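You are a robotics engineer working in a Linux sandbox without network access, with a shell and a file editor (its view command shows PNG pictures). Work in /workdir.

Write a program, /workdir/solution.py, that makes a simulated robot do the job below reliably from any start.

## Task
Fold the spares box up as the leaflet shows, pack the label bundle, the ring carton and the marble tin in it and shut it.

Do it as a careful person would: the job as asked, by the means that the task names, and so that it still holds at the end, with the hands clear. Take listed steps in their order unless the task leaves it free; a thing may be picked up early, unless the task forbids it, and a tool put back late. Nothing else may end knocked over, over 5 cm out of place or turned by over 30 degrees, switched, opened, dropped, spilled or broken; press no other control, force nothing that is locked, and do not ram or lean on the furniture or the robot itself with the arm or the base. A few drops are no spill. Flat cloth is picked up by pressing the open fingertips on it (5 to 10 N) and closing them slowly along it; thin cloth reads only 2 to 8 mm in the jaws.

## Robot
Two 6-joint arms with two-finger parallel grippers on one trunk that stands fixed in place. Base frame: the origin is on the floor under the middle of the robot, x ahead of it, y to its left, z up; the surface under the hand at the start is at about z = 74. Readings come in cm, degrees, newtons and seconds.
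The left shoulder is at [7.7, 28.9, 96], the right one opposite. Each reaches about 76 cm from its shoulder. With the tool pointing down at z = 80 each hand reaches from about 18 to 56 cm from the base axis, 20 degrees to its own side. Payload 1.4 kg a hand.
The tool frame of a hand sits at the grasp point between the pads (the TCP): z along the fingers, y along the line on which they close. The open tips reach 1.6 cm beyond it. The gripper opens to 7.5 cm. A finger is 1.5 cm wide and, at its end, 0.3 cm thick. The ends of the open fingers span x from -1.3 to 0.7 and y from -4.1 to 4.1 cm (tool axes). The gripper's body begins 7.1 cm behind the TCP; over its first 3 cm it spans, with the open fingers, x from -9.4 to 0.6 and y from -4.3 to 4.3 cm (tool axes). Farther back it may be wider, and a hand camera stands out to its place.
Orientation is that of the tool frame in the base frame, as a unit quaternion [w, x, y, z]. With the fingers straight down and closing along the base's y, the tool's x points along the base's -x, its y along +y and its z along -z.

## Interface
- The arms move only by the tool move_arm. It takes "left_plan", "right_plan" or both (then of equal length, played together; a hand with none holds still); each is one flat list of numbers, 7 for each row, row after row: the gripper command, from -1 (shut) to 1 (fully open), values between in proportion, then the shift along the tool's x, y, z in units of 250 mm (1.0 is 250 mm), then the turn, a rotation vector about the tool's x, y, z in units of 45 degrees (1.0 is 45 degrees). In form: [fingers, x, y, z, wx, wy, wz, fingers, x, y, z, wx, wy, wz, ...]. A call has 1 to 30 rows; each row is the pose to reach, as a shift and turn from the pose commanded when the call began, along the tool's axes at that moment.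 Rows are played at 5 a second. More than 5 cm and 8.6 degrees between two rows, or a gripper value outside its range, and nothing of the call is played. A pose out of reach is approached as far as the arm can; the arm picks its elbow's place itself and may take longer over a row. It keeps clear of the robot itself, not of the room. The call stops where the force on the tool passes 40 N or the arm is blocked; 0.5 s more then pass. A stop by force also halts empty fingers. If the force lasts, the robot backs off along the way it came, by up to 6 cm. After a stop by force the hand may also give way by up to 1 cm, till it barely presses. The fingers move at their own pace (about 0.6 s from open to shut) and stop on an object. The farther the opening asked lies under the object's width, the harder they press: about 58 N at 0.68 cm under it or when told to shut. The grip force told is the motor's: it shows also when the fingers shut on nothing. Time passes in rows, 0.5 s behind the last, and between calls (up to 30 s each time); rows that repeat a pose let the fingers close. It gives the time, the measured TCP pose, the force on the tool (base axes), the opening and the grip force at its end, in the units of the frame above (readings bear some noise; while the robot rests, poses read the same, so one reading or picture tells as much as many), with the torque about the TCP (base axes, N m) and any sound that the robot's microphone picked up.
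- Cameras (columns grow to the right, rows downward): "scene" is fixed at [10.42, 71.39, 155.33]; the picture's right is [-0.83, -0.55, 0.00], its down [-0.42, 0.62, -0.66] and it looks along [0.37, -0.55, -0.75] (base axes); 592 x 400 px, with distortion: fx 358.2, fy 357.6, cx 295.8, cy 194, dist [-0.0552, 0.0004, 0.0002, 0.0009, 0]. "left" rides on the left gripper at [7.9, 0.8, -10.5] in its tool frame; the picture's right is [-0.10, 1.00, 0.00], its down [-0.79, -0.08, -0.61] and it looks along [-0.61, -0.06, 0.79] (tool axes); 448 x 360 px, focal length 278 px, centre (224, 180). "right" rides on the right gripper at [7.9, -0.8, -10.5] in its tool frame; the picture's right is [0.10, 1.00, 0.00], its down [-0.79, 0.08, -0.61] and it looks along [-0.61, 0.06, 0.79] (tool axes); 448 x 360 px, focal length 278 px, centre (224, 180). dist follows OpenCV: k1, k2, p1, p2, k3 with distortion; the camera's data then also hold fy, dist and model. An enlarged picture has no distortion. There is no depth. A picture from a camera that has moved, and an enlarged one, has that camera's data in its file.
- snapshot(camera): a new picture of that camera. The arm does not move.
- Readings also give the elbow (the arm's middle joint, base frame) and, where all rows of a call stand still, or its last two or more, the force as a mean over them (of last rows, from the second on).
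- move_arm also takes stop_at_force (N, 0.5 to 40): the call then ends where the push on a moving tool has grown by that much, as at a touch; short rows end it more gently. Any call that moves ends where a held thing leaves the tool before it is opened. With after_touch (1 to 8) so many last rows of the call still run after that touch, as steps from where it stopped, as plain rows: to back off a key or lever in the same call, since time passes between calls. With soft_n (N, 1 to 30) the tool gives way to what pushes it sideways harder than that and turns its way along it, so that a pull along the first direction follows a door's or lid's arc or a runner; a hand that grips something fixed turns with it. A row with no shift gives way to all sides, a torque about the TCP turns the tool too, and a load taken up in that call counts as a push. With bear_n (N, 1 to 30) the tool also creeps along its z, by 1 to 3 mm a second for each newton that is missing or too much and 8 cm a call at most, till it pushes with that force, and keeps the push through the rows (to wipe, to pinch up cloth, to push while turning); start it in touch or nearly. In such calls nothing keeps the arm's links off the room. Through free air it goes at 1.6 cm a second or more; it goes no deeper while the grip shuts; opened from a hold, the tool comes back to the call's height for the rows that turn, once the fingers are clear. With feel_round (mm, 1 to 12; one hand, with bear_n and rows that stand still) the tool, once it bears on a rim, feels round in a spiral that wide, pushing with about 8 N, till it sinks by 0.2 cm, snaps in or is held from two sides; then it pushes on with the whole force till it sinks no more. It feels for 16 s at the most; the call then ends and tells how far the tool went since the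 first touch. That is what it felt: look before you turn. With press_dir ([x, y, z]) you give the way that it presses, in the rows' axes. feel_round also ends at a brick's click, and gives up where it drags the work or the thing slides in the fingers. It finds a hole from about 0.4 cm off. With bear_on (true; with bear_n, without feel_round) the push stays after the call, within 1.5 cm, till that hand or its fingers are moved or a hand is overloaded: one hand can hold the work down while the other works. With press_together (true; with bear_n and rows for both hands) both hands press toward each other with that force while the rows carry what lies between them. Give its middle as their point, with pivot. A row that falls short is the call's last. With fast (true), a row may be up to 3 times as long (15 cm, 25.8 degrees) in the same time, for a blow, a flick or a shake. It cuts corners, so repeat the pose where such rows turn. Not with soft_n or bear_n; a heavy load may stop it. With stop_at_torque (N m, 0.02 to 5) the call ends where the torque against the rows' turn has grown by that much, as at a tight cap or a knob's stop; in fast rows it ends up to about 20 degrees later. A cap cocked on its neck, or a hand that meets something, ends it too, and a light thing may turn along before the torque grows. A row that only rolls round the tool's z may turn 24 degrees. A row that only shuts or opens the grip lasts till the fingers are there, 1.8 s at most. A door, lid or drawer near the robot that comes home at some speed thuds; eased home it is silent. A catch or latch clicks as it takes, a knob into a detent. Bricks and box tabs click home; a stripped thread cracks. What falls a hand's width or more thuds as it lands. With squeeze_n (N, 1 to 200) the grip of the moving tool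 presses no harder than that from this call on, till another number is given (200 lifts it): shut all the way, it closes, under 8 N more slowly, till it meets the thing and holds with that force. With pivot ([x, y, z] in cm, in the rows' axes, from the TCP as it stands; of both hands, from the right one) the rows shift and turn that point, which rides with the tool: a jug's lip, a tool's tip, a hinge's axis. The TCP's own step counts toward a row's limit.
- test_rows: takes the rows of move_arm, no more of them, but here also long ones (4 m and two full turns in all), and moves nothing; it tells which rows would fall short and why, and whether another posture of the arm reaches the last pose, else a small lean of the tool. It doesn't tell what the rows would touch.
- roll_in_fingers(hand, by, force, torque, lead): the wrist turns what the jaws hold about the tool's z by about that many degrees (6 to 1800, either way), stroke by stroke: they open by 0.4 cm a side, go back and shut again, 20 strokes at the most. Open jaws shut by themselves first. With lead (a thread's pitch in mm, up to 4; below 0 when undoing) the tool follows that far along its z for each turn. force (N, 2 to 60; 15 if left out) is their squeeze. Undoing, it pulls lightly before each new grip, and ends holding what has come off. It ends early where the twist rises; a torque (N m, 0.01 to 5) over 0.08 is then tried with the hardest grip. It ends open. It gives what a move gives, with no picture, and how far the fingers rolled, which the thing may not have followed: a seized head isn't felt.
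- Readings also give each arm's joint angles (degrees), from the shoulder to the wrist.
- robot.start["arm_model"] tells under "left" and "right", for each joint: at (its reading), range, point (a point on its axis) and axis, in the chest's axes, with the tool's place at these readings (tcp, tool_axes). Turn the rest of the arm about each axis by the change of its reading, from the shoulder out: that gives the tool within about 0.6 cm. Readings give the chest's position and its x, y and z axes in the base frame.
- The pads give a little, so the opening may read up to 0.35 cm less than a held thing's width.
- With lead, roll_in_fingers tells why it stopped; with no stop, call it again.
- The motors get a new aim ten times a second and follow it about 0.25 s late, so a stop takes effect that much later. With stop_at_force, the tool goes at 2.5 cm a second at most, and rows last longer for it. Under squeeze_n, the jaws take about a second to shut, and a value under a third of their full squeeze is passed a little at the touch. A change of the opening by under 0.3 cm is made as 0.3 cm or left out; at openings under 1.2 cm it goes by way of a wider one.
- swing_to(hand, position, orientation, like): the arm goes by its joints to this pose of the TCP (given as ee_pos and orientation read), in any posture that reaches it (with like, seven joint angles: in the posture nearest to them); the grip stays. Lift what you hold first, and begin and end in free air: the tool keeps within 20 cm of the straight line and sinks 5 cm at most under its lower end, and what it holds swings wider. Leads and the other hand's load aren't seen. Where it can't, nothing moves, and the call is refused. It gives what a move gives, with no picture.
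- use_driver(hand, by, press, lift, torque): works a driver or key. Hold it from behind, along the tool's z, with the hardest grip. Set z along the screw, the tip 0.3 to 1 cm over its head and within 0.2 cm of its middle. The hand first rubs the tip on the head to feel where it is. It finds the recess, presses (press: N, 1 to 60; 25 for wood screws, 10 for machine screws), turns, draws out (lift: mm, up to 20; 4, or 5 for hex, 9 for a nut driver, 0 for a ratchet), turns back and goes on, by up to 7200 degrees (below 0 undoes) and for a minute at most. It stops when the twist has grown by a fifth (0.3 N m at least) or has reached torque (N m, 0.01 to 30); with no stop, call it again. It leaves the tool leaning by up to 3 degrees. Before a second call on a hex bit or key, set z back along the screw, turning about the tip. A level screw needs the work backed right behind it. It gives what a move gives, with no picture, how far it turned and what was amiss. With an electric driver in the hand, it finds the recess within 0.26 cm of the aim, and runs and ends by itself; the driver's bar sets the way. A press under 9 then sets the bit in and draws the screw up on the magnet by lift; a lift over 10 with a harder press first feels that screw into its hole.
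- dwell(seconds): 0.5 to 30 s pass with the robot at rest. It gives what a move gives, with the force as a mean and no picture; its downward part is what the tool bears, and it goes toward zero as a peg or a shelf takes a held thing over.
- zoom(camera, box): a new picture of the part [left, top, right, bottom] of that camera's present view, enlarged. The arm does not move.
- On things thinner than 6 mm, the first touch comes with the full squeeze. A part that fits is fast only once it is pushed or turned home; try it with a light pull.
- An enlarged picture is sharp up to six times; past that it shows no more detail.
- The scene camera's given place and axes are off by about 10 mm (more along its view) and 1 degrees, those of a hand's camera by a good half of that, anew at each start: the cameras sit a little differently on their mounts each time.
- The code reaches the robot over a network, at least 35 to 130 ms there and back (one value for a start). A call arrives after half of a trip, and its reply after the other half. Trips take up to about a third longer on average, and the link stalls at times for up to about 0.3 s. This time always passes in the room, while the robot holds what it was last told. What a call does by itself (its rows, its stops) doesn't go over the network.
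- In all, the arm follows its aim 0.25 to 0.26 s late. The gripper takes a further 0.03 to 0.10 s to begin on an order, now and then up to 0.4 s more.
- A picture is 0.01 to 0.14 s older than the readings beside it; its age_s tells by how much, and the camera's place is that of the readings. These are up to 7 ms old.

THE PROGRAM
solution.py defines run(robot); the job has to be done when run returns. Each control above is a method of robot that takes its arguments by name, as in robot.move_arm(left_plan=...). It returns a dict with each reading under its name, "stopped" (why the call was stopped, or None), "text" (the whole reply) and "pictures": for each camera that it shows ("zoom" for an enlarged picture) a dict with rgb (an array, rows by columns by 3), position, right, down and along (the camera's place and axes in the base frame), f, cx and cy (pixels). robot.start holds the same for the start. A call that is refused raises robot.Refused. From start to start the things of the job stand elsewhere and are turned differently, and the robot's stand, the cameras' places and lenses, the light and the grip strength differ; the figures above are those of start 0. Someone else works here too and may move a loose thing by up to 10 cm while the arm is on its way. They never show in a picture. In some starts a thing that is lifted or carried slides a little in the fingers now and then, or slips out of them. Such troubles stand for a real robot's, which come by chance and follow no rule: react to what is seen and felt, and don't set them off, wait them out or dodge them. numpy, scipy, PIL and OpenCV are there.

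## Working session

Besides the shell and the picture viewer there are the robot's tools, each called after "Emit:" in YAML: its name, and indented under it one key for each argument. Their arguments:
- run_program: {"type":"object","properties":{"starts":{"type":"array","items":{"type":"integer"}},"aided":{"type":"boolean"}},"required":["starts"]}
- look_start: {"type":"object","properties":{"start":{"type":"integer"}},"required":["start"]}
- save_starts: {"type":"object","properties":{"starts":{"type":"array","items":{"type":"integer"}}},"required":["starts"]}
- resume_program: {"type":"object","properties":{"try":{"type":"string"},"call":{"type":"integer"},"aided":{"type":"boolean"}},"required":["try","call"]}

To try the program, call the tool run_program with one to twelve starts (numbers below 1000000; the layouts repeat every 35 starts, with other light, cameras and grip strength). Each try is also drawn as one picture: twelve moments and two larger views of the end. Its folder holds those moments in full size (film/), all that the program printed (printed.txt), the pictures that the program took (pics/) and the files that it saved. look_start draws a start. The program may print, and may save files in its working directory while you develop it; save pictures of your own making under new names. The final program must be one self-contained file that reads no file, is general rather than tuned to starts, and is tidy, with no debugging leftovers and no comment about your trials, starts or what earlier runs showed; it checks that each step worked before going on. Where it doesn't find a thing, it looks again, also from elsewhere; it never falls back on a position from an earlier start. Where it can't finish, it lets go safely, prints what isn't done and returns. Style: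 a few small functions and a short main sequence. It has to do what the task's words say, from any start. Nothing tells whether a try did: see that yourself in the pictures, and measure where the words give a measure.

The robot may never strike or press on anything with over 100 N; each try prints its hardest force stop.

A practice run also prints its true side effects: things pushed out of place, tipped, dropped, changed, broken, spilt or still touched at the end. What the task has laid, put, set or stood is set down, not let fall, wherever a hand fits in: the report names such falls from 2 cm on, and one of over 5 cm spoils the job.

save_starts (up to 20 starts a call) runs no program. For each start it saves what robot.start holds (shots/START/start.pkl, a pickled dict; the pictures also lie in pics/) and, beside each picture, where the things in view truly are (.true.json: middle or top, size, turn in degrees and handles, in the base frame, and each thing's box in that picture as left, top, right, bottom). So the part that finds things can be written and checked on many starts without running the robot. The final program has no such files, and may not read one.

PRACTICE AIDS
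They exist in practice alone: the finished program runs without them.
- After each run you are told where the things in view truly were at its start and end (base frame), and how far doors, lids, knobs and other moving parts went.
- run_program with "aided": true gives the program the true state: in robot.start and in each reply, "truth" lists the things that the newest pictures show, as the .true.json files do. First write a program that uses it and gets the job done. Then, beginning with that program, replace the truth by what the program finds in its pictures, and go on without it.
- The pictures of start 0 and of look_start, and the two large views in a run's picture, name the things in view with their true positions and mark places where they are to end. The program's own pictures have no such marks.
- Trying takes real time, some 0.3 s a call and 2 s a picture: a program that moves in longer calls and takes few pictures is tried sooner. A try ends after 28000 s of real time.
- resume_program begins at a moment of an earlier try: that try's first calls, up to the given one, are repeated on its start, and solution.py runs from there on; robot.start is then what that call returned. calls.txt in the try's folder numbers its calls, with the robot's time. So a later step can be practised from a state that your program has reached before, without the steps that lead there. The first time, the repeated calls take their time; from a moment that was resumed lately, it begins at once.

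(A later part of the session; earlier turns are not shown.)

```bash
cd /workdir; cat runs/117_start17/log.txt | cut -c1-170; echo; sed -n '/CK fold_ears/,$p' runs/114_start17/log.txt | cut -c1-170 | head -70
```

```text
loaded 114_start17/ck_fold_ears.pkl 2.31
165 come_in l -3.5,1.7,0.2 e-1.0,0.2,-0.1 F-2,6,22 w0.0 [38.1,15.4 2] 
166 come_in r -2.4,-15.6,3.7 e-0.4,0.0,-0.2 F-0,-1,1 w5.0 
167 meet_edge r -2.4,-16.8,0.2 e-0.4,-0.3,-0.3 F-0,0,8 w7.5 
168 meet_edge r -2.4,-15.2,0.4 e-0.4,1.1,0.2 F-3,-5,3 w7.5 
169 meet_edge r -2.4,-14.9,0.3 e-0.4,0.2,0.4 F-3,-12,5 w7.5 
170 pry r -2.3,-14.3,3.5 e-0.3,0.3,0.3 F0,-11,1 w7.5 iw=10 wt=10 fw=7
171 scoop r -2.3,-15.4,3.8 e-0.3,-2.3,-1.1 F4,-8,-0 w7.5 iw=7 wt=7 fw=2
172 scoop r -2.4,-3.8,10.4 e-0.4,1.4,0.8 F-4,-2,-1 w7.5 fw=0 wt=22 iw=14
173 scoop r -2.0,-14.6,8.2 e-0.0,0.0,-0.2 F4,0,-1 w7.5 
174 let_go l -2.7,13.8,11.0 e0.1,0.2,0.0 F2,-0,0 w0.0 r -2.3,-15.7,10.8 e-0.2,0.3,-0.2 F3,2,-1 w7.5 
177 survey m628 38.2,14.9,2.0 s-=82(+2) front=0(+9) e-+=90(-1) top=22(-17) s+=82(+2) e--=84(-0) inner=14(-12) e++=93(-0) e+-=87(-0)
179 come_in l -3.3,1.7,0.2 e-0.8,0.2,-0.1 F-2,5,22 w0.0 [38.2,15.4 2] 
180 come_in r -2.2,-14.1,3.1 e-0.2,0.2,-0.1 F-3,-1,2 w7.5 
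181 scoop r -2.1,-5.1,10.0 e-0.1,0.5,0.4 F-3,-5,0 w7.5 [38.2,15.3 2] iw=24 wt=38 fw=69 lfe=85
182 scoop r -2.0,-14.9,8.2 e0.0,0.1,-0.2 F4,1,-1 w7.5 iw=16 wt=24 fw=32 lfe=84
183 let_go l -2.7,13.8,10.6 e-0.0,0.2,-0.4 F3,1,-0 w0.0 r -2.1,-15.8,10.8 e-0.2,0.1,-0.2 F3,2,-0 w7.5 
186 survey m645 38.3,14.9,2.0 front=32(+14) top=24(-19) inner=16(-16)
189 come_in l -2.1,-12.7,6.3 e-0.1,0.2,-0.1 F0,0,1 w7.5 
190 grip l -2.0,-12.7,6.1 e-0.0,0.1,-0.2 F-1,-0,0 w2.7 [38.2,15.4 2] 
191 grip l -2.1,-12.8,6.2 e-0.1,0.1,-0.2 F1,-1,-1 w0.2 [38.1,15.7 2] iw=19 wt=27 fw=34
192 crease_ri l -2.1,-14.8,2.9 e-0.1,-0.5,-0.3 F3,-1,10 w0.2 [38.4,15.3 2 T1] iw=35 wt=42 fw=0
193 crease_ri l -2.2,-13.7,3.0 e-0.2,-0.3,-0.2 F1,-0,8 w0.2 iw=52 wt=45
194 crease_ri l -2.2,-12.9,2.9 e-0.2,-0.3,-0.2 F2,0,9 w0.2 iw=67
195 crease_ri l -2.3,-12.3,2.4 e-0.3,-0.2,-0.3 F-0,2,14 w0.2 iw=92 wt=36
196 crease_ri l -2.4,-12.3,5.8 e-0.4,0.1,-0.2 F2,-2,-0 w0.2 [38.0,16.1 2 T3] iw=52 wt=25 fw=19
197 crease_ri l -2.1,-11.6,10.7 e-0.1,0.0,-0.0 F-1,-1,-1 w4.0 [38.0,16.1 2] iw=48 wt=24
198 let_go l -0.9,14.3,10.9 e0.1,0.3,-0.1 F3,1,-1 w4.0 
201 survey m639 37.9,15.6,1.0 front=18(+32) top=24(-14) inner=48(-52)
204 come_in l -2.1,-12.7,6.2 e-0.1,0.2,-0.2 F0,-1,1 w7.5 
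205 grip l -1.9,-12.9,6.1 e0.1,-0.0,-0.2 F1,-2,-1 w2.1 
206 grip l -2.2,-12.6,6.2 e-0.2,0.2,-0.2 F1,-2,-0 w0.2 [37.8,17.6 2] iw=42 wt=20
207 crease_ri l -2.6,-14.2,3.8 e-0.6,0.0,0.6 F3,-1,15 w0.2 [37.8,17.2 1] iw=63 wt=12 fw=-0
208 crease_ri l -2.6,-12.8,4.0 e-0.6,0.5,0.7 F0,3,17 w0.2 iw=81 wt=13
209 crease_ri l -2.7,-11.8,3.8 e-0.7,0.9,0.7 F-3,6,20 w0.2 iw=96
210 crease_ri l -2.4,-12.2,3.2 e-0.4,-0.2,0.4 F-1,6,18 w0.2 [38.2,15.4 2] iw=113 wt=17
211 crease_ri l -2.0,-12.3,5.8 e0.0,0.1,-0.3 F3,-2,0 w0.2 [38.3,16.9 1] iw=62 wt=21 fw=16
212 crease_ri l -1.9,-11.8,10.7 e0.1,-0.3,-0.1 F1,-1,-2 w4.0 iw=60
213 let_go l -1.4,14.3,10.9 e-0.0,0.3,-0.1 F3,1,0 w4.0 
216 survey m668 38.2,16.4,0.0 front=16(-16) top=21(+59) inner=60(-41)
218 come_in l -3.4,1.3,0.2 e-0.9,-0.2,-0.1 F-2,4,21 w0.0 
219 come_in r -2.3,-10.2,2.6 e-0.3,-1.3,-1.0 F-3,-4,2 w7.5 [38.3,16.8 1] fw=11
220 stand_wal r -2.2,-5.8,7.2 e-0.2,-0.0,-0.1 F-2,-6,1 w7.5 fw=88 lfe=90 ls=80 rfe=89
221 stand_wal r -2.2,-6.0,7.0 e-0.2,0.2,0.2 F-0,-5,3 w6.2 [38.3,16.9 1] fw=92 lfe=100 rfe=102
222 roll r -2.1,-6.3,4.5 e-0.1,-0.3,-0.7 F-2,-5,2 w5.2 wt=29 iw=72 fw=84 lfe=88 rfe=88
223 roll r -2.1,-6.4,3.4 e-0.1,-0.5,-1.1 F-1,-1,3 w4.9 iw=87 wt=30 fw=88 ls=82
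224 roll r -2.7,-6.3,4.2 e-0.7,-0.3,-1.0 F3,3,-1 w5.2 [38.3,16.8 1] iw=78 fw=82
225 roll r -2.8,-6.9,1.8 e-0.8,-0.8,-2.0 F-2,-3,4 w4.9 fw=88 iw=100 wt=38 lfe=89 ls=85 rfe=89 rs=85
226 roll r -2.7,-6.6,1.5 e-0.7,-0.3,-1.5 F-2,-3,4 w4.3 iw=103 wt=39
STUCK stopped in row 5 (right hand): the held thing left the tool; the commanded pose is now the measured one []
228 roll l -3.4,1.3,0.2 e-0.9,-0.2,-0.1 F-4,3,21 w0.0 r -2.4,-6.8,1.7 e-0.4,-0.1,-0.6 F-0,2,-0 w3.2 iw=108 wt=41 ls=86 rs=86
229 roll r -2.5,-7.6,1.4 e-0.5,-0.1,-0.3 F-4,-2,4 w1.7 iw=118 fw=90 wt=49 ls=87 rs=87
230 seat_tabs r -2.3,-6.8,0.2 e-0.3,-0.0,-0.0 F-3,-5,5 w2.9 iw=113 wt=42
231 seat_tabs r -2.0,-7.8,0.4 e-0.0,-0.3,-0.2 F3,4,-2 w0.8 iw=122 wt=57
232 seat_tabs r -2.3,-7.7,0.3 e-0.3,-0.2,-0.3 F-4,-7,1 w0.9 iw=120 wt=59
233 seat_tabs r -2.2,-7.7,0.4 e-0.2,-0.2,-0.2 F4,3,-2 w0.9 
234 seat_tabs r -2.2,-7.5,3.5 e-0.2,0.0,-4.5 F1,3,-15 w4.2 [38.2,15.4 -1 T6] iw=101 fw=86 wt=35 bw=6
235 let_go l -3.4,13.2,9.4 e-0.3,-0.2,-0.2 F2,0,-1 w0.0 r -2.9,-17.4,8.9 e-0.7,-0.3,-0.5 F2,2,-2 w4.0 [38.2,5.2 -9 T8] iw=104 ls=88 rs=88
236 release r -2.8,-17.2,8.9 e0.1,0.2,-0.1 F2,2,-0 w7.5 [38.9,6.0 -7] iw=70 wt=31 lfe=84 fw=51 ls=85 rfe=87 rs=82
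237 recover l -3.5,13.1,12.0 e-0.0,-0.0,0.0 F1,0,-2 w0.0 r -3.0,-17.3,11.9 e-0.2,-0.2,-0.1 F-0,-1,-2 w7.5 
242 survey m730 38.6,5.6,-8.0 front=51(-8) top=31(+54) inner=70(-46)
244 come_in l -3.6,1.9,0.2 e-1.1,0.4,-0.0 F-2,6,23 w0.0 bw=0
245 come_in r -2.1,-9.1,3.7 e-0.1,-0.2,0.1 F-2,-3,3 w7.5 wt=34 fw=70 iw=76 lfe=86 ls=84 rfe=103 rs=83
246 stand_wal r -1.9,-5.9,7.5 e0.1,-0.1,0.2 F-1,-8,3 w7.5 [38.9,5.9 -7] wt=31 iw=70 fw=91 ls=82 lfe=95 rfe=95 rs=82
247 stand_wal r -2.0,-6.3,6.9 e0.0,-0.0,0.2 F0,-7,4 w6.1 iw=68 lfe=102 rfe=101
248 roll r -2.1,-6.7,4.4 e-0.1,-0.7,-0.7 F-1,-3,2 w5.4 iw=73 wt=32 fw=78 lfe=87 rfe=87
249 roll r -2.0,-6.6,3.7 e-0.0,-0.6,-0.9 F-2,-2,3 w5.1 iw=83 wt=30 fw=85 lfe=89 rfe=93 rs=85
250 roll r -2.5,-6.8,4.4 e-0.5,-0.8,-0.8 F2,1,-2 w5.4 iw=76 fw=77 lfe=87 ls=83 rfe=87 rs=83
251 roll r -2.6,-7.3,2.0 e-0.6,-1.3,-1.8 F-0,-1,2 w4.6 iw=99 fw=88 wt=40 lfe=89 ls=86 rfe=89 rs=86
252 roll r -2.8,-7.6,1.2 e-0.8,-1.3,-1.7 F-2,-1,2 w4.2 fw=89 iw=106 wt=45
253 roll r -2.7,-7.2,1.2 e-0.7,-0.5,-1.0 F-3,-2,2 w3.2 iw=107
STUCK stopped in row 3 (right hand): the held thing left the tool; the commanded pose is now the measured one []
255 roll l -3.5,1.7,0.2 e-1.0,0.2,-0.0 F-4,5,24 w0.0 r -2.3,-7.9,1.2 e-0.3,-0.5,-0.5 F-1,2,-1 w1.7 [38.9,5.8 -7] iw=118 fw=90 wt=51 ls=88 rs=88
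256 seat_tabs r -2.4,-7.2,0.1 e-0.4,-0.4,-0.1 F-3,-4,5 w2.9 fw=89 iw=109 wt=47
257 seat_tabs r -2.1,-8.2,0.3 e-0.1,-0.7,-0.3 F2,4,-2 w0.8 fw=90 iw=123 wt=57
258 seat_tabs r -2.3,-8.2,0.2 e-0.3,-0.7,-0.4 F-2,-6,-0 w0.9 iw=120 wt=59
259 seat_tabs r -2.3,-8.2,0.2 e-0.3,-0.7,-0.4 F-2,-5,-0 w0.9 
260 seat_tabs r -2.2,-8.5,4.1 e-0.2,-1.0,-3.9 F2,3,-17 w4.2 [38.7,3.5 -9 T10] iw=104 fw=85 wt=30 bw=10
STUCK stopped in row 11 (right hand): the held thing left the tool; the commanded pose is now the measured one []
262 release r -2.1,-9.2,6.3 e0.1,-0.1,-0.1 F1,3,0 w7.5 [38.7,3.9 -8] iw=71 wt=31 fw=52 lfe=84 ls=85 bw=-0 rfe=87 rbe=92 rs=82
263 recover l -3.5,-0.4,12.0 e0.1,0.1,-0.0 F-1,-0,-2 w0.0 r -2.2,-9.5,11.9 e-0.1,-0.2,-0.1 F0,0,-2 w7.5 
266 let_go l -5.5,13.0,12.0 e-0.3,0.4,0.0 F3,1,-0 w0.0 r -1.0,-17.6,12.1 e0.2,-0.0,0.1 F3,3,1 w7.5 
NOTE broken off
269 survey m642 38.4,3.9,-9.0 ERR -0.1,0.6,-0.3 front=52(-9) top=31(+24) inner=71(-26)
271 come_in l -3.5,1.6,0.3 e-1.0,0.1,0.0 F-3,5,24 w0.0 
272 come_in r -2.2,-9.0,3.8 e-0.2,-0.1,0.2 F-3,-3,3 w7.5 wt=34 iw=75 fw=69 lfe=86 ls=84 rfe=99
273 stand_wal r -2.0,-6.1,7.4 e0.0,-0.3,0.1 F-4,-11,5 w7.5 wt=32 iw=68 fw=91 lfe=100 ls=82
274 stand_wal r -2.0,-6.0,7.5 e0.0,-0.2,0.2 F-3,-13,6 w7.5 iw=66 lfe=103 rfe=102
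275 stand_wal r -2.0,-6.0,7.5 e0.0,-0.2,0.2 F-4,-15,5 w7.5 wt=30 iw=65 lfe=107 rfe=106
276 stand_wal r -2.0,-6.0,7.5 e0.0,-0.2,0.2 F-3,-15,6 w7.5 rfe=107
277 stand_wal r -2.0,-6.3,7.0 e-0.0,-0.1,0.2 F-0,-12,5 w6.2 [38.8,4.0 -8] iw=64 fw=93 lfe=111 rfe=111
278 roll r -2.0,-6.6,4.7 e-0.0,-0.6,-0.4 F-2,-4,2 w5.2 wt=30 fw=87 lfe=89 ls=81 rfe=89
279 roll r -2.1,-6.8,3.5 e-0.1,-0.8,-1.0 F-1,-2,2 w4.9 iw=86 ls=82
280 roll r -2.6,-6.7,4.2 e-0.6,-0.7,-1.0 F2,-1,-4 w5.2 iw=75 wt=31 fw=83
281 roll r -2.7,-7.5,2.0 e-0.7,-1.5,-1.9 F-2,-2,3 w4.9 iw=98 fw=88 wt=40 ls=85 rs=85
282 roll r -2.6,-7.2,1.4 e-0.6,-0.9,-1.5 F-1,-2,4 w4.2 [38.8,3.9 -8] iw=101 wt=42
283 roll r -2.6,-7.3,1.4 e-0.6,-0.6,-0.8 F-3,-2,4 w3.1 iw=107 wt=44 ls=86 rs=86
284 roll r -2.5,-8.0,1.3 e-0.5,-0.5,-0.4 F-3,-1,4 w1.8 iw=115 fw=90 wt=51 ls=87 rs=87
285 seat_tabs r -2.5,-7.3,0.1 e-0.5,-0.5,-0.1 F-3,-4,5 w2.9 iw=108 wt=47
286 seat_tabs r -2.2,-8.4,0.3 e-0.2,-0.8,-0.3 F2,2,-2 w0.8 fw=90 iw=122 wt=57 lfe=90 rfe=90
287 seat_tabs r -2.4,-8.3,0.2 e-0.4,-0.8,-0.4 F-3,-8,1 w0.9 iw=120 wt=59
288 seat_tabs r -2.3,-8.3,0.3 e-0.3,-0.7,-0.3 F-2,-6,-5 w0.9 
289 seat_tabs r -2.4,-8.7,4.1 e-0.4,-1.1,-3.9 F1,3,-17 w4.3 [38.2,1.6 -10 T11] iw=103 fw=85 wt=30 bw=11 rfe=89
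STUCK stopped in row 11 (right hand): the held thing left the tool; the commanded pose is now the measured one []
291 release r -2.3,-9.4,6.3 e0.1,-0.1,-0.1 F1,3,0 w7.5 [38.2,2.1 -9] iw=72 wt=32 fw=56 lfe=84 lbe=89 ls=85 bw=0 rfe=87 rs=82
292 recover l -3.5,-0.7,12.1 e0.3,0.1,0.1 F-0,-0,-1 w0.0 r -2.3,-9.7,11.8 e-0.1,-0.3,-0.2 F0,-1,-2 w7.5 
295 let_go l -5.7,12.6,11.8 e-0.2,0.1,-0.2 F2,0,-1 w0.0 r -1.1,-17.9,11.9 e0.0,-0.2,-0.1 F1,2,-0 w7.5 
NOTE broken off
298 survey m643 38.0,2.2,-10.0 ERR -0.1,0.7,-0.3 front=56(-12) e-+=89(+9) top=32(+25) inner=72(-23)
300 come_in l -3.5,1.9,0.3 e-1.0,0.4,0.0 F-4,7,25 w0.0 
301 come_in r -2.3,-9.0,3.6 e-0.3,-0.0,0.0 F-3,-3,3 w7.5 [38.2,2.0 -9] wt=34 iw=74 fw=73 lfe=87 ls=84 rfe=102 rs=83
302 stand_wal r -2.0,-6.3,7.3 e-0.0,-0.5,0.0 F-2,-12,6 w7.5 wt=32 iw=69 fw=91 lfe=99 ls=83 rfe=98 rs=82
303 stand_wal r -2.1,-6.2,7.4 e-0.1,-0.4,0.1 F-3,-15,6 w7.5 wt=31 iw=66 lfe=106 rfe=104
304 stand_wal r -2.1,-6.1,7.4 e-0.1,-0.3,0.1 F-1,-16,6 w7.5 fw=92 lfe=108 rfe=106
305 stand_wal r -2.1,-6.1,7.4 e-0.1,-0.3,0.1 F-2,-17,6 w7.5 rfe=107
306 stand_wal r -2.1,-6.2,6.9 e-0.1,0.0,0.1 F1,-12,4 w6.2 [38.3,2.1 -9] wt=27 iw=59 fw=96 lfe=132 ls=78 rfe=141 rs=80
307 roll r -2.1,-6.1,5.0 e-0.1,-0.0,-0.2 F-2,-4,4 w5.3 wt=24 iw=53 fw=98 lfe=130 ls=73 rfe=130 rs=72
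308 roll r -2.0,-6.1,5.0 e-0.0,-0.1,0.5 F-3,-6,11 w5.0 lfe=132 ls=74 rfe=133 rs=74
309 roll r -2.1,-6.0,5.5 e-0.1,0.1,0.3 F2,-2,2 w5.3 wt=25 rfe=132
310 roll r -2.1,-6.1,5.1 e-0.1,-0.1,1.3 F-2,-9,18 w4.7 iw=55 lfe=129 ls=75 rfe=130 rs=75
311 roll r -2.1,-6.0,5.1 e-0.1,0.2,2.2 F-3,-10,23 w4.5 iw=60 wt=22
312 roll r -2.0,-6.3,5.3 e0.0,0.4,3.1 F-2,-9,25 w3.7 iw=65 wt=18 lfe=130 ls=76 rfe=131 rs=76
313 roll r -2.0,-6.3,5.3 e0.0,1.1,3.6 F-4,-11,24 w3.6 iw=69 wt=15
314 let_go l -5.0,12.8,12.0 e0.1,0.2,0.0 F2,1,-0 w0.0 r -0.2,-17.2,11.9 e-0.2,-0.0,-0.1 F2,2,1 w1.7 [38.6,3.8 -10] wt=29 iw=63 fw=57 lfe=86 rfe=87 ls=77
NOTE broken off
  pic rs=77
317 survey m767 38.6,3.6,-10.0 front=57(-7) top=29(+18) inner=63(-15)
319 come_in l -3.1,1.9,0.3 e-0.6,0.4,-0.0 F-2,5,21 w0.0 
320 come_in r -2.3,-8.9,3.8 e-0.3,0.0,0.2 F-3,-4,3 w7.5 [38.6,3.7 -10] wt=32 fw=79 iw=69 lfe=110 ls=80 rfe=111 rs=79
321 stand_wal r -1.8,-6.0,7.5 e0.2,-0.2,0.2 F-2,-9,3 w7.5 wt=28 iw=66 fw=91 lfe=95 rfe=96 rs=80
322 stand_wal r -1.8,-6.0,7.5 e0.2,-0.2,0.2 F-2,-11,2 w7.5 
323 stand_wal r -1.8,-6.0,7.5 e0.2,-0.2,0.2 F-1,-12,3 w7.5 lfe=96 rfe=97
324 stand_wal r -1.8,-5.9,7.5 e0.2,-0.1,0.3 F-1,-13,4 w7.5 iw=63 lfe=100 rfe=101
325 stand_wal r -1.9,-6.2,7.0 e0.1,0.0,0.3 F1,-9,4 w6.2 [38.6,3.8 -10] iw=62 fw=93 lfe=108 rfe=110
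326 roll r -2.0,-6.3,4.6 e0.0,-0.3,-0.5 F-2,-4,2 w5.3 iw=64 fw=89 lfe=91 rfe=91
327 roll r -2.0,-6.5,4.0 e-0.0,-0.6,-0.6 F-1,-4,5 w5.0 wt=24 iw=81 fw=90 ls=81
328 roll r -2.2,-6.5,4.6 e-0.2,-0.4,-0.6 F4,1,-2 w5.4 iw=72 wt=28 fw=85 lfe=89 rfe=89
329 roll r -2.3,-6.5,3.1 e-0.3,-0.5,-0.8 F-1,-3,7 w4.8 iw=91 fw=90 lfe=91 ls=82 rfe=91 rs=82
STUCK stopped in row 3 (right hand): the held thing left the tool; the commanded pose is now the measured one []
331 roll l -3.1,1.9,0.3 e-0.6,0.4,-0.0 F-4,5,23 w0.0 r -2.2,-6.8,2.5 e-0.2,-0.5,-0.5 F0,-1,5 w4.1 [38.6,3.7 -10] iw=99 wt=34 fw=88 lfe=89 ls=84 rfe=89 rs=84
STUCK stopped in row 5 (right hand): the held thing left the tool; the commanded pose is now the measured one []
333 roll l -3.1,1.8,0.3 e-0.6,0.3,-0.0 F-1,9,26 w0.0 r -2.2,-7.1,1.7 e-0.2,-0.4,-0.6 F-1,-2,6 w3.2 iw=106 wt=42 ls=86 rs=86
334 roll r -2.1,-7.9,1.5 e-0.1,-0.4,-0.2 F-1,-2,5 w1.8 iw=115 fw=90 wt=51 ls=87 rs=87
335 seat_tabs r -2.2,-7.3,0.2 e-0.2,-0.5,-0.0 F-1,-4,5 w2.9 iw=109 wt=46
336 seat_tabs r -2.0,-8.2,0.3 e-0.0,-0.7,-0.3 F2,3,-1 w0.8 fw=91 iw=123 wt=57
337 seat_tabs r -2.2,-8.3,0.2 e-0.2,-0.7,-0.4 F-2,-7,0 w0.9 iw=120 wt=59
338 seat_tabs r -2.1,-8.2,0.3 e-0.1,-0.7,-0.3 F0,-4,-5 w0.9 
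339 seat_tabs r -2.1,-7.7,7.9 e-0.1,-0.1,-0.1 F-1,-1,-1 w4.0 [38.5,2.9 -10] iw=72 wt=33 fw=57 ls=85 lfe=85 rfe=87 rs=82
340 let_go l -5.4,12.7,9.1 e-0.5,-0.0,-0.4 F4,1,-1 w0.0 r -0.4,-17.4,9.5 e-0.0,0.0,0.1 F3,2,-0 w4.0 
341 release r -0.4,-17.3,9.5 e0.0,0.1,0.0 F2,2,-0 w7.5 
342 recover l -5.5,12.7,11.7 e-0.1,0.0,-0.3 F0,0,-2 w0.0 r -0.4,-17.3,11.9 e-0.0,0.1,-0.1 F0,-0,-1 w7.5 
347 survey m744 38.3,2.7,-11.0 front=57(-7) top=33(+16) inner=72(-14)
run:5 steps:156 fold_front:1558 achieve:1493 Stuck("couldn't roll the inner wall in till its tabs click")

CK fold_ears 163
165 come_in l -3.6,1.7,0.2 e-1.1,0.2,-0.1 F-2,5,26 w0.0 [38.1,15.4 2] 
166 come_in r -2.4,-15.7,3.6 e-0.4,-0.0,-0.2 F1,0,0 w5.0 
167 meet_edge r -2.5,-16.6,0.2 e-0.5,-0.2,-0.3 F-0,0,8 w7.5 
168 meet_edge r -2.4,-15.2,0.4 e-0.4,1.0,0.2 F-3,-5,3 w7.5 
169 meet_edge r -2.5,-14.9,0.3 e-0.5,0.3,0.4 F-3,-14,5 w7.5 
170 pry r -2.4,-13.9,4.1 e-0.4,0.5,0.4 F1,-12,0 w7.5 iw=14 wt=15 fw=6
171 pry r -2.1,-6.8,7.5 e-0.1,6.1,1.5 F-1,-1,-2 w7.5 fw=1 wt=40 iw=1
172 pry r -2.3,-7.7,4.6 e-0.3,-0.1,-0.4 F-5,-5,-0 w7.5 
173 pry r -2.3,-15.8,2.8 e-0.3,0.2,-0.2 F3,2,-1 w7.5 iw=-0 wt=29
175 raise_wal r -2.3,-6.2,8.3 e-0.3,1.1,0.0 F-3,-4,-0 w0.0 [38.2,15.4 2] wt=40 iw=2
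176 raise_wal r -1.8,-16.7,9.1 e0.2,0.2,0.1 F-1,-0,-2 w0.0 
177 let_go l -2.7,13.6,10.6 e0.2,0.0,-0.4 F2,1,-1 w0.0 r -1.8,-16.9,10.7 e-0.0,-0.2,-0.3 F0,0,-2 w0.0 [38.2,15.3 2] 
180 survey m569 38.0,14.9,1.0 front=0(+8) top=40(-32) inner=2(+2)
182 come_in l -3.5,1.6,0.2 e-1.0,0.1,-0.1 F-2,6,26 w0.0 
183 come_in r -2.6,-15.4,3.7 e-0.6,0.2,-0.1 F-0,0,2 w5.0 
184 meet_edge r -2.6,-16.8,0.2 e-0.6,-0.3,-0.3 F-1,1,8 w7.5 
185 meet_edge r -1.4,-13.3,0.8 e0.6,2.9,0.5 F-3,-4,1 w7.5 
186 meet_edge r -1.7,-9.7,0.8 e0.3,3.5,0.9 F-1,-7,3 w7.5 fw=3 wt=64 iw=6
187 pry r -1.7,-4.2,5.9 e0.3,4.8,2.1 F-1,-6,-3 w7.5 iw=3 wt=39 fw=90 lfe=95 rfe=94
188 pry r -1.8,-5.7,4.6 e0.2,-0.6,-0.4 F-4,-7,0 w7.5 fw=73 lfe=86 rfe=87
189 pry r -2.1,-15.1,2.9 e-0.1,-0.0,-0.2 F2,4,-1 w7.5 fw=44 lfe=84
190 meet_edge r -2.4,-15.3,0.2 e-0.4,-0.3,-0.3 F-0,-0,7 w7.5 fw=13
191 meet_edge r -2.1,-12.0,0.7 e-0.1,2.8,0.4 F-3,-2,-0 w7.5 fw=28
192 meet_edge r -1.7,-8.4,1.2 e0.3,3.6,1.3 F-3,-8,4 w7.5 wt=52 iw=5
193 pry r -1.8,-4.1,5.2 e0.2,3.6,0.9 F-4,-10,-6 w7.5 iw=1 wt=30 fw=91 lfe=96 ls=80 rfe=97
194 pry r -1.8,-5.5,4.5 e0.2,-0.5,-0.5 F-4,-5,1 w7.5 fw=76 lfe=86 rfe=88
195 pry r -2.3,-13.7,2.6 e-0.3,-0.1,-0.4 F3,3,-1 w7.5 fw=48 lfe=84
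196 meet_edge r -2.2,-13.8,0.2 e-0.2,-0.3,-0.3 F-0,-0,7 w7.5 wt=40 iw=3 fw=23
197 meet_edge r -2.2,-9.8,1.0 e-0.2,3.4,0.8 F-4,-4,3 w7.5 fw=35 wt=56 iw=5
198 meet_edge r -2.1,-6.0,2.1 e-0.1,3.7,2.2 F-2,-9,10 w7.5 fw=60 wt=50
199 pry r -2.1,-3.9,3.9 e-0.1,1.5,-1.3 F-1,-13,-7 w7.5 wt=32 iw=1 fw=92 lfe=98 rfe=100
200 pry r -2.1,-5.6,4.3 e-0.1,-0.8,-0.7 F-5,-5,0 w7.5 fw=75 lfe=86 rfe=88
201 pry r -2.1,-12.1,2.5 e-0.1,0.0,-0.3 F2,4,-1 w7.5 fw=50 lfe=84
202 let_go l -3.1,13.8,12.0 e-0.1,0.3,0.0 F2,2,0 w0.0 r -2.3,-16.7,11.9 e-0.1,0.0,-0.1 F4,3,1 w7.5 
NOTE broken off
205 survey m581 38.0,14.9,1.0 front=50(+2) top=32(-6) inner=1(+0)
208 come_in l -2.0,-12.7,6.6 e0.0,0.3,-0.2 F-1,-1,3 w6.0 
209 crease_ri l -2.2,-12.9,6.5 e-0.2,0.1,-0.3 F1,-1,-1 w0.6 [38.2,14.9 2] fw=45
210 crease_ri l -2.2,-15.1,2.7 e-0.2,-0.8,-0.6 F3,-0,10 w0.2 [38.4,14.6 2] iw=10 wt=68 fw=0
211 crease_ri l -2.2,-14.0,2.8 e-0.2,-0.6,-0.5 F3,-3,8 w0.2 iw=12 wt=86
212 crease_ri l -2.2,-13.2,2.6 e-0.2,-0.5,-0.5 F2,-2,8 w0.2 wt=100
213 crease_ri l -2.4,-12.4,2.2 e-0.4,-0.3,-0.5 F-2,1,12 w0.2 iw=11 wt=117
214 crease_ri l -2.2,-12.2,5.8 e-0.2,0.2,-0.2 F2,-3,0 w0.2 [38.4,15.6 1 T2] iw=4 wt=68 fw=24
215 crease_ri l -2.0,-11.7,10.5 e-0.0,-0.1,-0.2 F0,0,-2 w4.0 [38.4,15.6 1] wt=62
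216 let_go l -1.4,14.1,11.2 e0.1,0.0,0.2 F4,-0,1 w4.0 
219 survey m844 38.4,15.0,1.0 front=23(-2) top=62(+2) inner=3(+1)
221 come_in l -3.3,1.6,0.1 e-0.8,0.1,-0.1 F-1,6,25 w0.0 
222 come_in r -2.2,-9.1,3.3 e-0.2,-0.2,-0.4 F-3,-3,2 w7.5 [38.4,15.5 1] 
223 stand_wal r -2.2,-5.7,7.2 e-0.2,0.0,-0.1 F-2,-7,1 w7.5 wt=58 fw=87 lfe=96 rfe=93
224 stand_wal r -2.3,-5.9,7.0 e-0.3,0.4,0.3 F-1,-5,2 w6.2 wt=56 iw=3 fw=92 lfe=103 rfe=105
225 roll r -2.1,-5.8,5.2 e-0.1,0.2,0.1 F-3,-5,5 w5.3 wt=66 iw=8 lfe=106 ls=83 rfe=106
226 roll r -2.1,-5.8,5.0 e-0.1,0.2,0.5 F-3,-5,10 w5.0 wt=69 iw=14 ls=85 rs=85
227 roll r -2.1,-5.8,5.2 e-0.1,0.2,-0.0 F4,1,0 w5.3 wt=74 iw=6 fw=89 lfe=102 rfe=104
228 roll r -2.1,-5.9,3.7 e-0.1,0.1,-0.1 F-3,-4,10 w4.7 wt=89 iw=14 fw=91 lfe=100 ls=91 rs=92
229 roll r -2.1,-5.9,3.5 e-0.1,0.3,0.6 F-3,-4,11 w4.4 wt=85 iw=25 lfe=94 ls=89 rfe=102
230 roll r -2.3,-6.6,1.7 e-0.3,0.1,-0.5 F-2,-4,6 w3.3 iw=48 fw=89 wt=98 lfe=90 rfe=90 rs=90
231 roll r -2.2,-7.1,1.6 e-0.2,0.3,-0.1 F-3,-4,3 w2.1 iw=64 wt=96
232 square_up r -2.2,-7.0,1.7 e-0.2,0.6,0.7 F-4,-8,4 w2.1 iw=66 wt=95
233 square_up r -2.2,-6.9,1.7 e-0.2,0.6,0.7 F-5,-10,3 w2.0 iw=74 fw=90 wt=87 rs=89
234 square_up r -2.2,-7.0,1.8 e-0.2,0.6,0.8 F-4,-9,3 w2.0 iw=77 wt=86 lfe=92 rfe=92
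235 square_up r -2.2,-7.4,7.7 e-0.2,0.2,-0.3 F0,1,-2 w4.0 iw=41 wt=62 fw=52 ls=85 lfe=84 rfe=86 rs=82
236 let_go l -3.0,14.0,9.5 e-0.2,0.5,-0.1 F2,1,-1 w0.0 r -2.6,-17.1,9.7 e-0.3,-0.1,0.2 F3,3,-0 w4.0 
239 survey m654 38.4,14.8,1.0 front=52(+0) top=62(+35) inner=41(-37)
241 come_in l -3.2,1.7,0.2 e-0.7,0.2,-0.1 F-2,7,25 w0.0 
242 come_in r -2.2,-8.9,3.8 e-0.2,0.1,0.2 F-3,-2,3 w7.5 [38.4,15.4 1] wt=64 fw=69 lfe=94 rfe=103 rs=83
243 stand_wal r -2.0,-5.5,7.4 e0.0,0.3,0.1 F-2,-5,1 w7.5 wt=54 iw=39 fw=89 ls=83 rfe=106
244 stand_wal r -2.0,-5.8,7.0 e-0.0,0.4,0.3 F1,-5,2 w6.2 fw=91 lfe=100 rfe=100
245 roll r -2.0,-6.1,4.6 e0.0,-0.1,-0.6 F-2,-3,3 w5.5 iw=43 wt=55 fw=82 lfe=88 rfe=89
246 roll r -2.0,-6.4,3.3 e0.0,-0.4,-1.2 F-2,-3,3 w5.2 wt=61 iw=58 fw=85 ls=86 rs=86
```

```bash
cd /workdir; cat runs/115_start17/log.txt | cut -c1-170 | head -90; ls -la runs/117_start17 runs/117_start17/film | head -40
```

```text
loaded 114_start17/ck_fold_ears.pkl 2.20
165 come_in l -3.7,1.7,0.2 e-1.2,0.2,-0.1 F-4,8,24 w0.0 [38.1,15.4 2] 
166 come_in r -2.4,-15.6,3.7 e-0.4,0.0,-0.2 F1,-1,1 w5.0 
167 meet_edge r -2.5,-16.8,0.2 e-0.5,-0.3,-0.4 F-1,1,8 w7.5 
168 meet_edge r -2.4,-15.2,0.5 e-0.4,1.1,0.2 F-3,-6,4 w7.5 
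169 meet_edge r -2.5,-15.0,0.3 e-0.5,0.2,0.4 F-4,-11,6 w7.5 
170 pry r -2.4,-14.4,3.1 e-0.4,-0.2,0.1 F-0,-11,0 w7.5 iw=8 wt=9 fw=6
171 pry r -2.4,-13.9,4.2 e-0.4,-0.7,-0.4 F-0,-11,3 w7.5 iw=12 wt=13 fw=9
172 pry r -2.5,-13.6,4.4 e-0.5,-1.6,-1.2 F-3,-12,2 w7.5 iw=14 wt=15
173 pry r -2.5,-16.9,2.7 e-0.5,0.2,-0.2 F4,3,-1 w7.5 iw=0 wt=1 fw=0
174 raise_wal r -2.1,-12.5,4.3 e-0.1,-0.1,-0.2 F0,-1,-2 w7.5 [38.2,15.4 2] 
175 raise_wal r -2.2,-15.1,2.1 e-0.2,-0.0,-0.3 F1,0,1 w1.1 
176 let_go l -2.8,13.8,11.8 e0.2,0.2,-0.2 F2,0,0 w0.0 r -2.3,-15.8,11.9 e-0.1,0.1,-0.1 F3,2,0 w0.0 
NOTE broken off
179 survey m638 38.2,14.9,2.0 s-=82(+2) front=0(+1) e-+=90(+1) top=1(-1) s+=82(+3) e--=84(-2) inner=0(-0) e++=93(+4) e+-=87(-0)
181 come_in l -3.2,1.7,0.2 e-0.7,0.2,-0.1 F-1,5,23 w0.0 
182 come_in r -2.7,-15.5,3.6 e-0.7,0.1,-0.2 F-0,0,1 w5.0 [38.2,15.3 2] 
183 meet_edge r -2.7,-16.7,0.2 e-0.7,-0.2,-0.3 F-2,-1,7 w7.5 
184 meet_edge r -2.5,-15.2,0.4 e-0.5,1.0,0.2 F-5,-7,4 w7.5 
185 meet_edge r -2.5,-15.0,0.3 e-0.5,0.2,0.3 F-1,-11,5 w7.5 
186 pry r -2.5,-14.5,3.0 e-0.5,-0.2,-0.1 F1,-10,-0 w7.5 iw=8 wt=10 fw=5
187 pry r -2.5,-13.9,4.3 e-0.5,-0.6,-0.4 F-2,-12,2 w7.5 iw=13 wt=16 fw=9
188 pry r -2.5,-12.8,4.8 e-0.5,-0.8,-0.8 F-3,-10,4 w7.5 iw=14 wt=37 fw=3
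189 pry r -2.2,-16.4,3.1 e-0.2,0.2,-0.1 F4,2,-2 w7.5 iw=1 wt=18 fw=0
190 raise_wal r -2.1,-13.2,3.7 e-0.1,-0.7,-0.8 F-0,-2,-2 w7.5 iw=4 wt=26 fw=6
191 raise_wal r -2.4,-15.4,1.8 e-0.4,-0.3,-0.5 F0,1,2 w1.0 wt=27 fw=7
192 let_go l -2.4,13.6,11.7 e0.1,0.1,-0.3 F2,2,-2 w0.0 r -2.4,-15.6,11.9 e-0.1,0.4,-0.1 F3,3,-1 w0.2 [37.8,14.1 2 T16] wt=25 fw=5 bw=4 ld=4
NOTE broken off
  pic [30.7,10.3 74 T37] iw=12 wt=42 fw=9 rbe=92
196 release r 0.5,-11.1,17.8 e-0.1,0.4,0.1 F1,1,-1 w2.8 [27.6,12.2 78 T40] iw=1 wt=22 fw=1 lbe=88
197 let_go l -0.3,18.0,17.0 e-0.2,0.0,-0.1 F-1,-0,-0 w0.0 r 0.0,-16.6,18.0 e-0.3,-0.1,0.2 F2,2,1 w2.8 [27.4,12.3 78 T40] 
NOTE broken off
  pic [26.1,13.7 78 T39] 
  pic [25.8,13.9 78 T39] 
SOUND heard: thud, thud, thud
201 let_go l 0.2,17.9,17.1 e0.0,-0.1,-0.0 F1,0,0 w0.0 r -0.4,-17.3,16.8 e-0.3,-0.6,0.0 F3,1,2 w0.0 [10.7,55.0 36] 
NOTE broken off
203 come_in l -3.5,1.6,-0.1 e-1.0,0.1,-0.3 F-0,4,19 w0.0 
204 come_in r -2.4,-15.6,3.6 e-0.4,0.0,-0.3 F0,-1,1 w5.0 
205 meet_edge r -2.5,-16.7,0.2 e-0.5,-0.2,-0.3 F-2,1,8 w7.5 
206 meet_edge r -1.8,-13.0,0.8 e0.2,3.1,0.6 F-3,-2,2 w7.5 
207 meet_edge r -2.1,-8.7,0.9 e-0.1,4.3,0.9 F-4,-3,2 w7.5 
208 pry r -1.6,-1.3,5.9 e0.4,6.6,2.8 F-2,-2,-1 w7.5 
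209 pry r -5.2,-5.3,-0.0 e-3.2,-3.2,-5.0 F0,0,4 w7.5 
210 pry r -2.3,-15.1,0.4 e-0.3,-0.0,-0.1 F5,3,-2 w7.5 
211 meet_edge r -2.2,-15.5,0.2 e-0.2,-0.5,-0.3 F-1,-1,7 w7.5 
212 meet_edge r -1.6,-11.9,0.8 e0.4,3.1,0.5 F-4,-3,1 w7.5 
213 meet_edge r -2.2,-7.4,0.9 e-0.2,4.5,0.9 F-4,-3,1 w7.5 
214 pry r -1.6,-0.7,5.1 e0.4,5.9,1.9 F-1,-4,-2 w7.5 
215 pry r -5.6,-5.3,0.6 e-3.6,-3.8,-4.5 F-1,-1,-1 w7.5 
216 pry r -2.3,-13.6,0.6 e-0.3,0.0,-0.3 F3,3,-2 w7.5 
217 meet_edge r -2.4,-13.7,0.2 e-0.4,-0.2,-0.3 F0,2,9 w7.5 
218 meet_edge r -2.3,-12.4,0.4 e-0.3,0.8,0.1 F-4,-7,2 w7.5 
219 meet_edge r -2.4,-9.8,0.6 e-0.4,2.6,0.7 F-3,-5,3 w7.5 
220 pry r -1.5,-2.4,5.7 e0.5,6.6,2.6 F-1,-0,-2 w7.5 
221 pry r -1.9,-2.9,4.8 e0.1,0.3,-0.2 F-4,-5,0 w7.5 
222 pry r -2.3,-11.9,2.9 e-0.3,0.2,-0.2 F3,3,-2 w7.5 
223 let_go l -2.8,13.9,11.9 e0.0,0.3,-0.1 F2,1,-1 w0.0 r -2.3,-16.7,12.0 e0.1,0.0,-0.0 F3,3,0 w7.5 
NOTE broken off
227 let_go l -0.3,18.0,16.9 e-0.1,0.1,-0.0 F1,0,0 w0.0 r -0.3,-16.8,17.1 e-0.2,-0.1,0.2 F3,2,1 w0.0 
NOTE broken off
231 let_go l -0.1,17.9,17.1 e0.1,-0.0,0.1 F-1,-1,-1 w0.0 r -0.4,-16.7,16.5 e-0.3,-0.0,-0.2 F1,2,-0 w0.0 
NOTE broken off
233 come_in l -3.3,1.8,-0.1 e-0.8,0.3,-0.3 F-0,5,20 w0.0 
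234 come_in r -2.2,-15.6,3.6 e-0.2,-0.0,-0.3 F1,0,1 w5.0 
235 meet_edge r -2.4,-16.8,0.2 e-0.4,-0.3,-0.4 F-0,1,7 w7.4 
236 meet_edge r -2.1,-14.1,0.6 e-0.1,2.2,0.3 F-4,-5,3 w7.5 
237 meet_edge r -2.1,-10.0,0.8 e-0.1,4.0,0.9 F-4,-3,2 w7.5 
238 pry r -1.7,-2.8,5.4 e0.3,6.4,2.2 F-0,-2,-2 w7.5 
239 pry r -1.7,-3.3,4.8 e0.3,0.4,-0.2 F-3,-4,0 w7.5 
240 pry r -2.2,-15.0,2.9 e-0.2,0.0,-0.2 F4,4,-1 w7.5 
241 meet_edge r -2.3,-15.3,0.2 e-0.3,-0.3,-0.3 F-2,0,7 w7.5 
242 meet_edge r -2.0,-12.1,0.7 e0.0,2.7,0.4 F-4,-3,1 w7.5 
243 meet_edge r -2.1,-7.4,0.9 e-0.1,4.6,0.9 F-4,-6,3 w7.5 
244 pry r -1.5,-0.6,5.2 e0.5,6.0,2.0 F-1,-3,-2 w7.5 
245 pry r -5.4,-5.1,0.4 e-3.4,-3.8,-4.6 F3,2,-0 w7.5 
246 pry r -2.3,-13.6,0.5 e-0.3,-0.0,-0.3 F3,3,-1 w7.5 
247 meet_edge r -2.3,-13.6,0.2 e-0.3,-0.1,-0.3 F0,0,8 w7.4 
248 meet_edge r -2.2,-11.3,0.5 e-0.2,1.8,0.3 F-4,-6,4 w7.5 
249 meet_edge r -2.2,-7.1,0.8 e-0.2,4.2,0.9 F-4,-5,2 w7.5 
250 pry r -1.5,-0.4,5.1 e0.5,5.8,1.9 F-3,-3,-3 w7.5 
251 pry r -5.5,-4.9,0.3 e-3.5,-3.7,-4.7 F0,0,-1 w7.5 
252 pry r -2.2,-12.1,0.5 e-0.2,0.0,-0.2 F4,4,-2 w7.5 
253 let_go l -2.7,13.6,11.8 e0.0,0.1,-0.2 F1,0,0 w0.0 r -2.6,-16.5,12.1 e-0.2,0.2,0.1 F4,2,1 w7.5 
NOTE broken off
257 let_go l -0.2,18.2,17.1 e-0.1,0.1,-0.0 F2,-0,-0 w0.0 r -0.4,-16.7,17.3 e-0.3,0.0,0.2 F2,2,1 w0.0 
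NOTE broken off
261 let_go l -0.2,17.8,16.8 e-0.0,-0.2,-0.1 F-2,0,-0 w0.0 r -0.4,-16.6,17.0 e-0.0,0.1,0.2 F3,3,1 w0.0 
NOTE broken off
run:5 steps:156 fold_front:1539 achieve:1474 Stuck("couldn't raise the front wall")
runs/117_start17:
total 21492
drwxr-xr-x   4 agent agent     4096 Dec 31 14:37 .
drwxr-xr-x 139 agent agent     4096 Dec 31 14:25 ..
-rw-r--r--   1 agent agent     7088 Jan  1  1970 calls.txt
drwxr-xr-x   2 agent agent     4096 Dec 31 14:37 film
-rw-r--r--   1 agent agent  1548028 Jan  1  1970 film.png
-rw-r--r--   1 agent agent    12798 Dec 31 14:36 log.txt
drwxr-xr-x   2 agent agent     4096 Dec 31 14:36 pics
-rw-r--r--   1 agent agent 20409781 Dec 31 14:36 pics.pkl
-rw-r--r--   1 agent agent      318 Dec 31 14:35 printed.txt
-rw-r--r--   1 agent agent      193 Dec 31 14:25 solution.py

runs/117_start17/film:
total 3056
drwxr-xr-x 2 agent agent   4096 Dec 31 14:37 .
drwxr-xr-x 4 agent agent   4096 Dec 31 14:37 ..
-rw-r--r-- 1 agent agent 274645 Jan  1  1970 00_348s.png
-rw-r--r-- 1 agent agent 260404 Jan  1  1970 01_368s.png
-rw-r--r-- 1 agent agent 256808 Jan  1  1970 02_419s.png
-rw-r--r-- 1 agent agent 240559 Jan  1  1970 03_444s.png
-rw-r--r-- 1 agent agent 240806 Jan  1  1970 04_498s.png
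-rw-r--r-- 1 agent agent 259314 Jan  1  1970 05_524s.png
-rw-r--r-- 1 agent agent 258513 Jan  1  1970 06_589s.png
-rw-r--r-- 1 agent agent 260442 Jan  1  1970 07_621s.png
-rw-r--r-- 1 agent agent 259409 Jan  1  1970 08_693s.png
-rw-r--r-- 1 agent agent 253654 Jan  1  1970 09_729s.png
-rw-r--r-- 1 agent agent 258144 Jan  1  1970 10_811s.png
-rw-r--r-- 1 agent agent 270704 Jan  1  1970 11_824s.png
```

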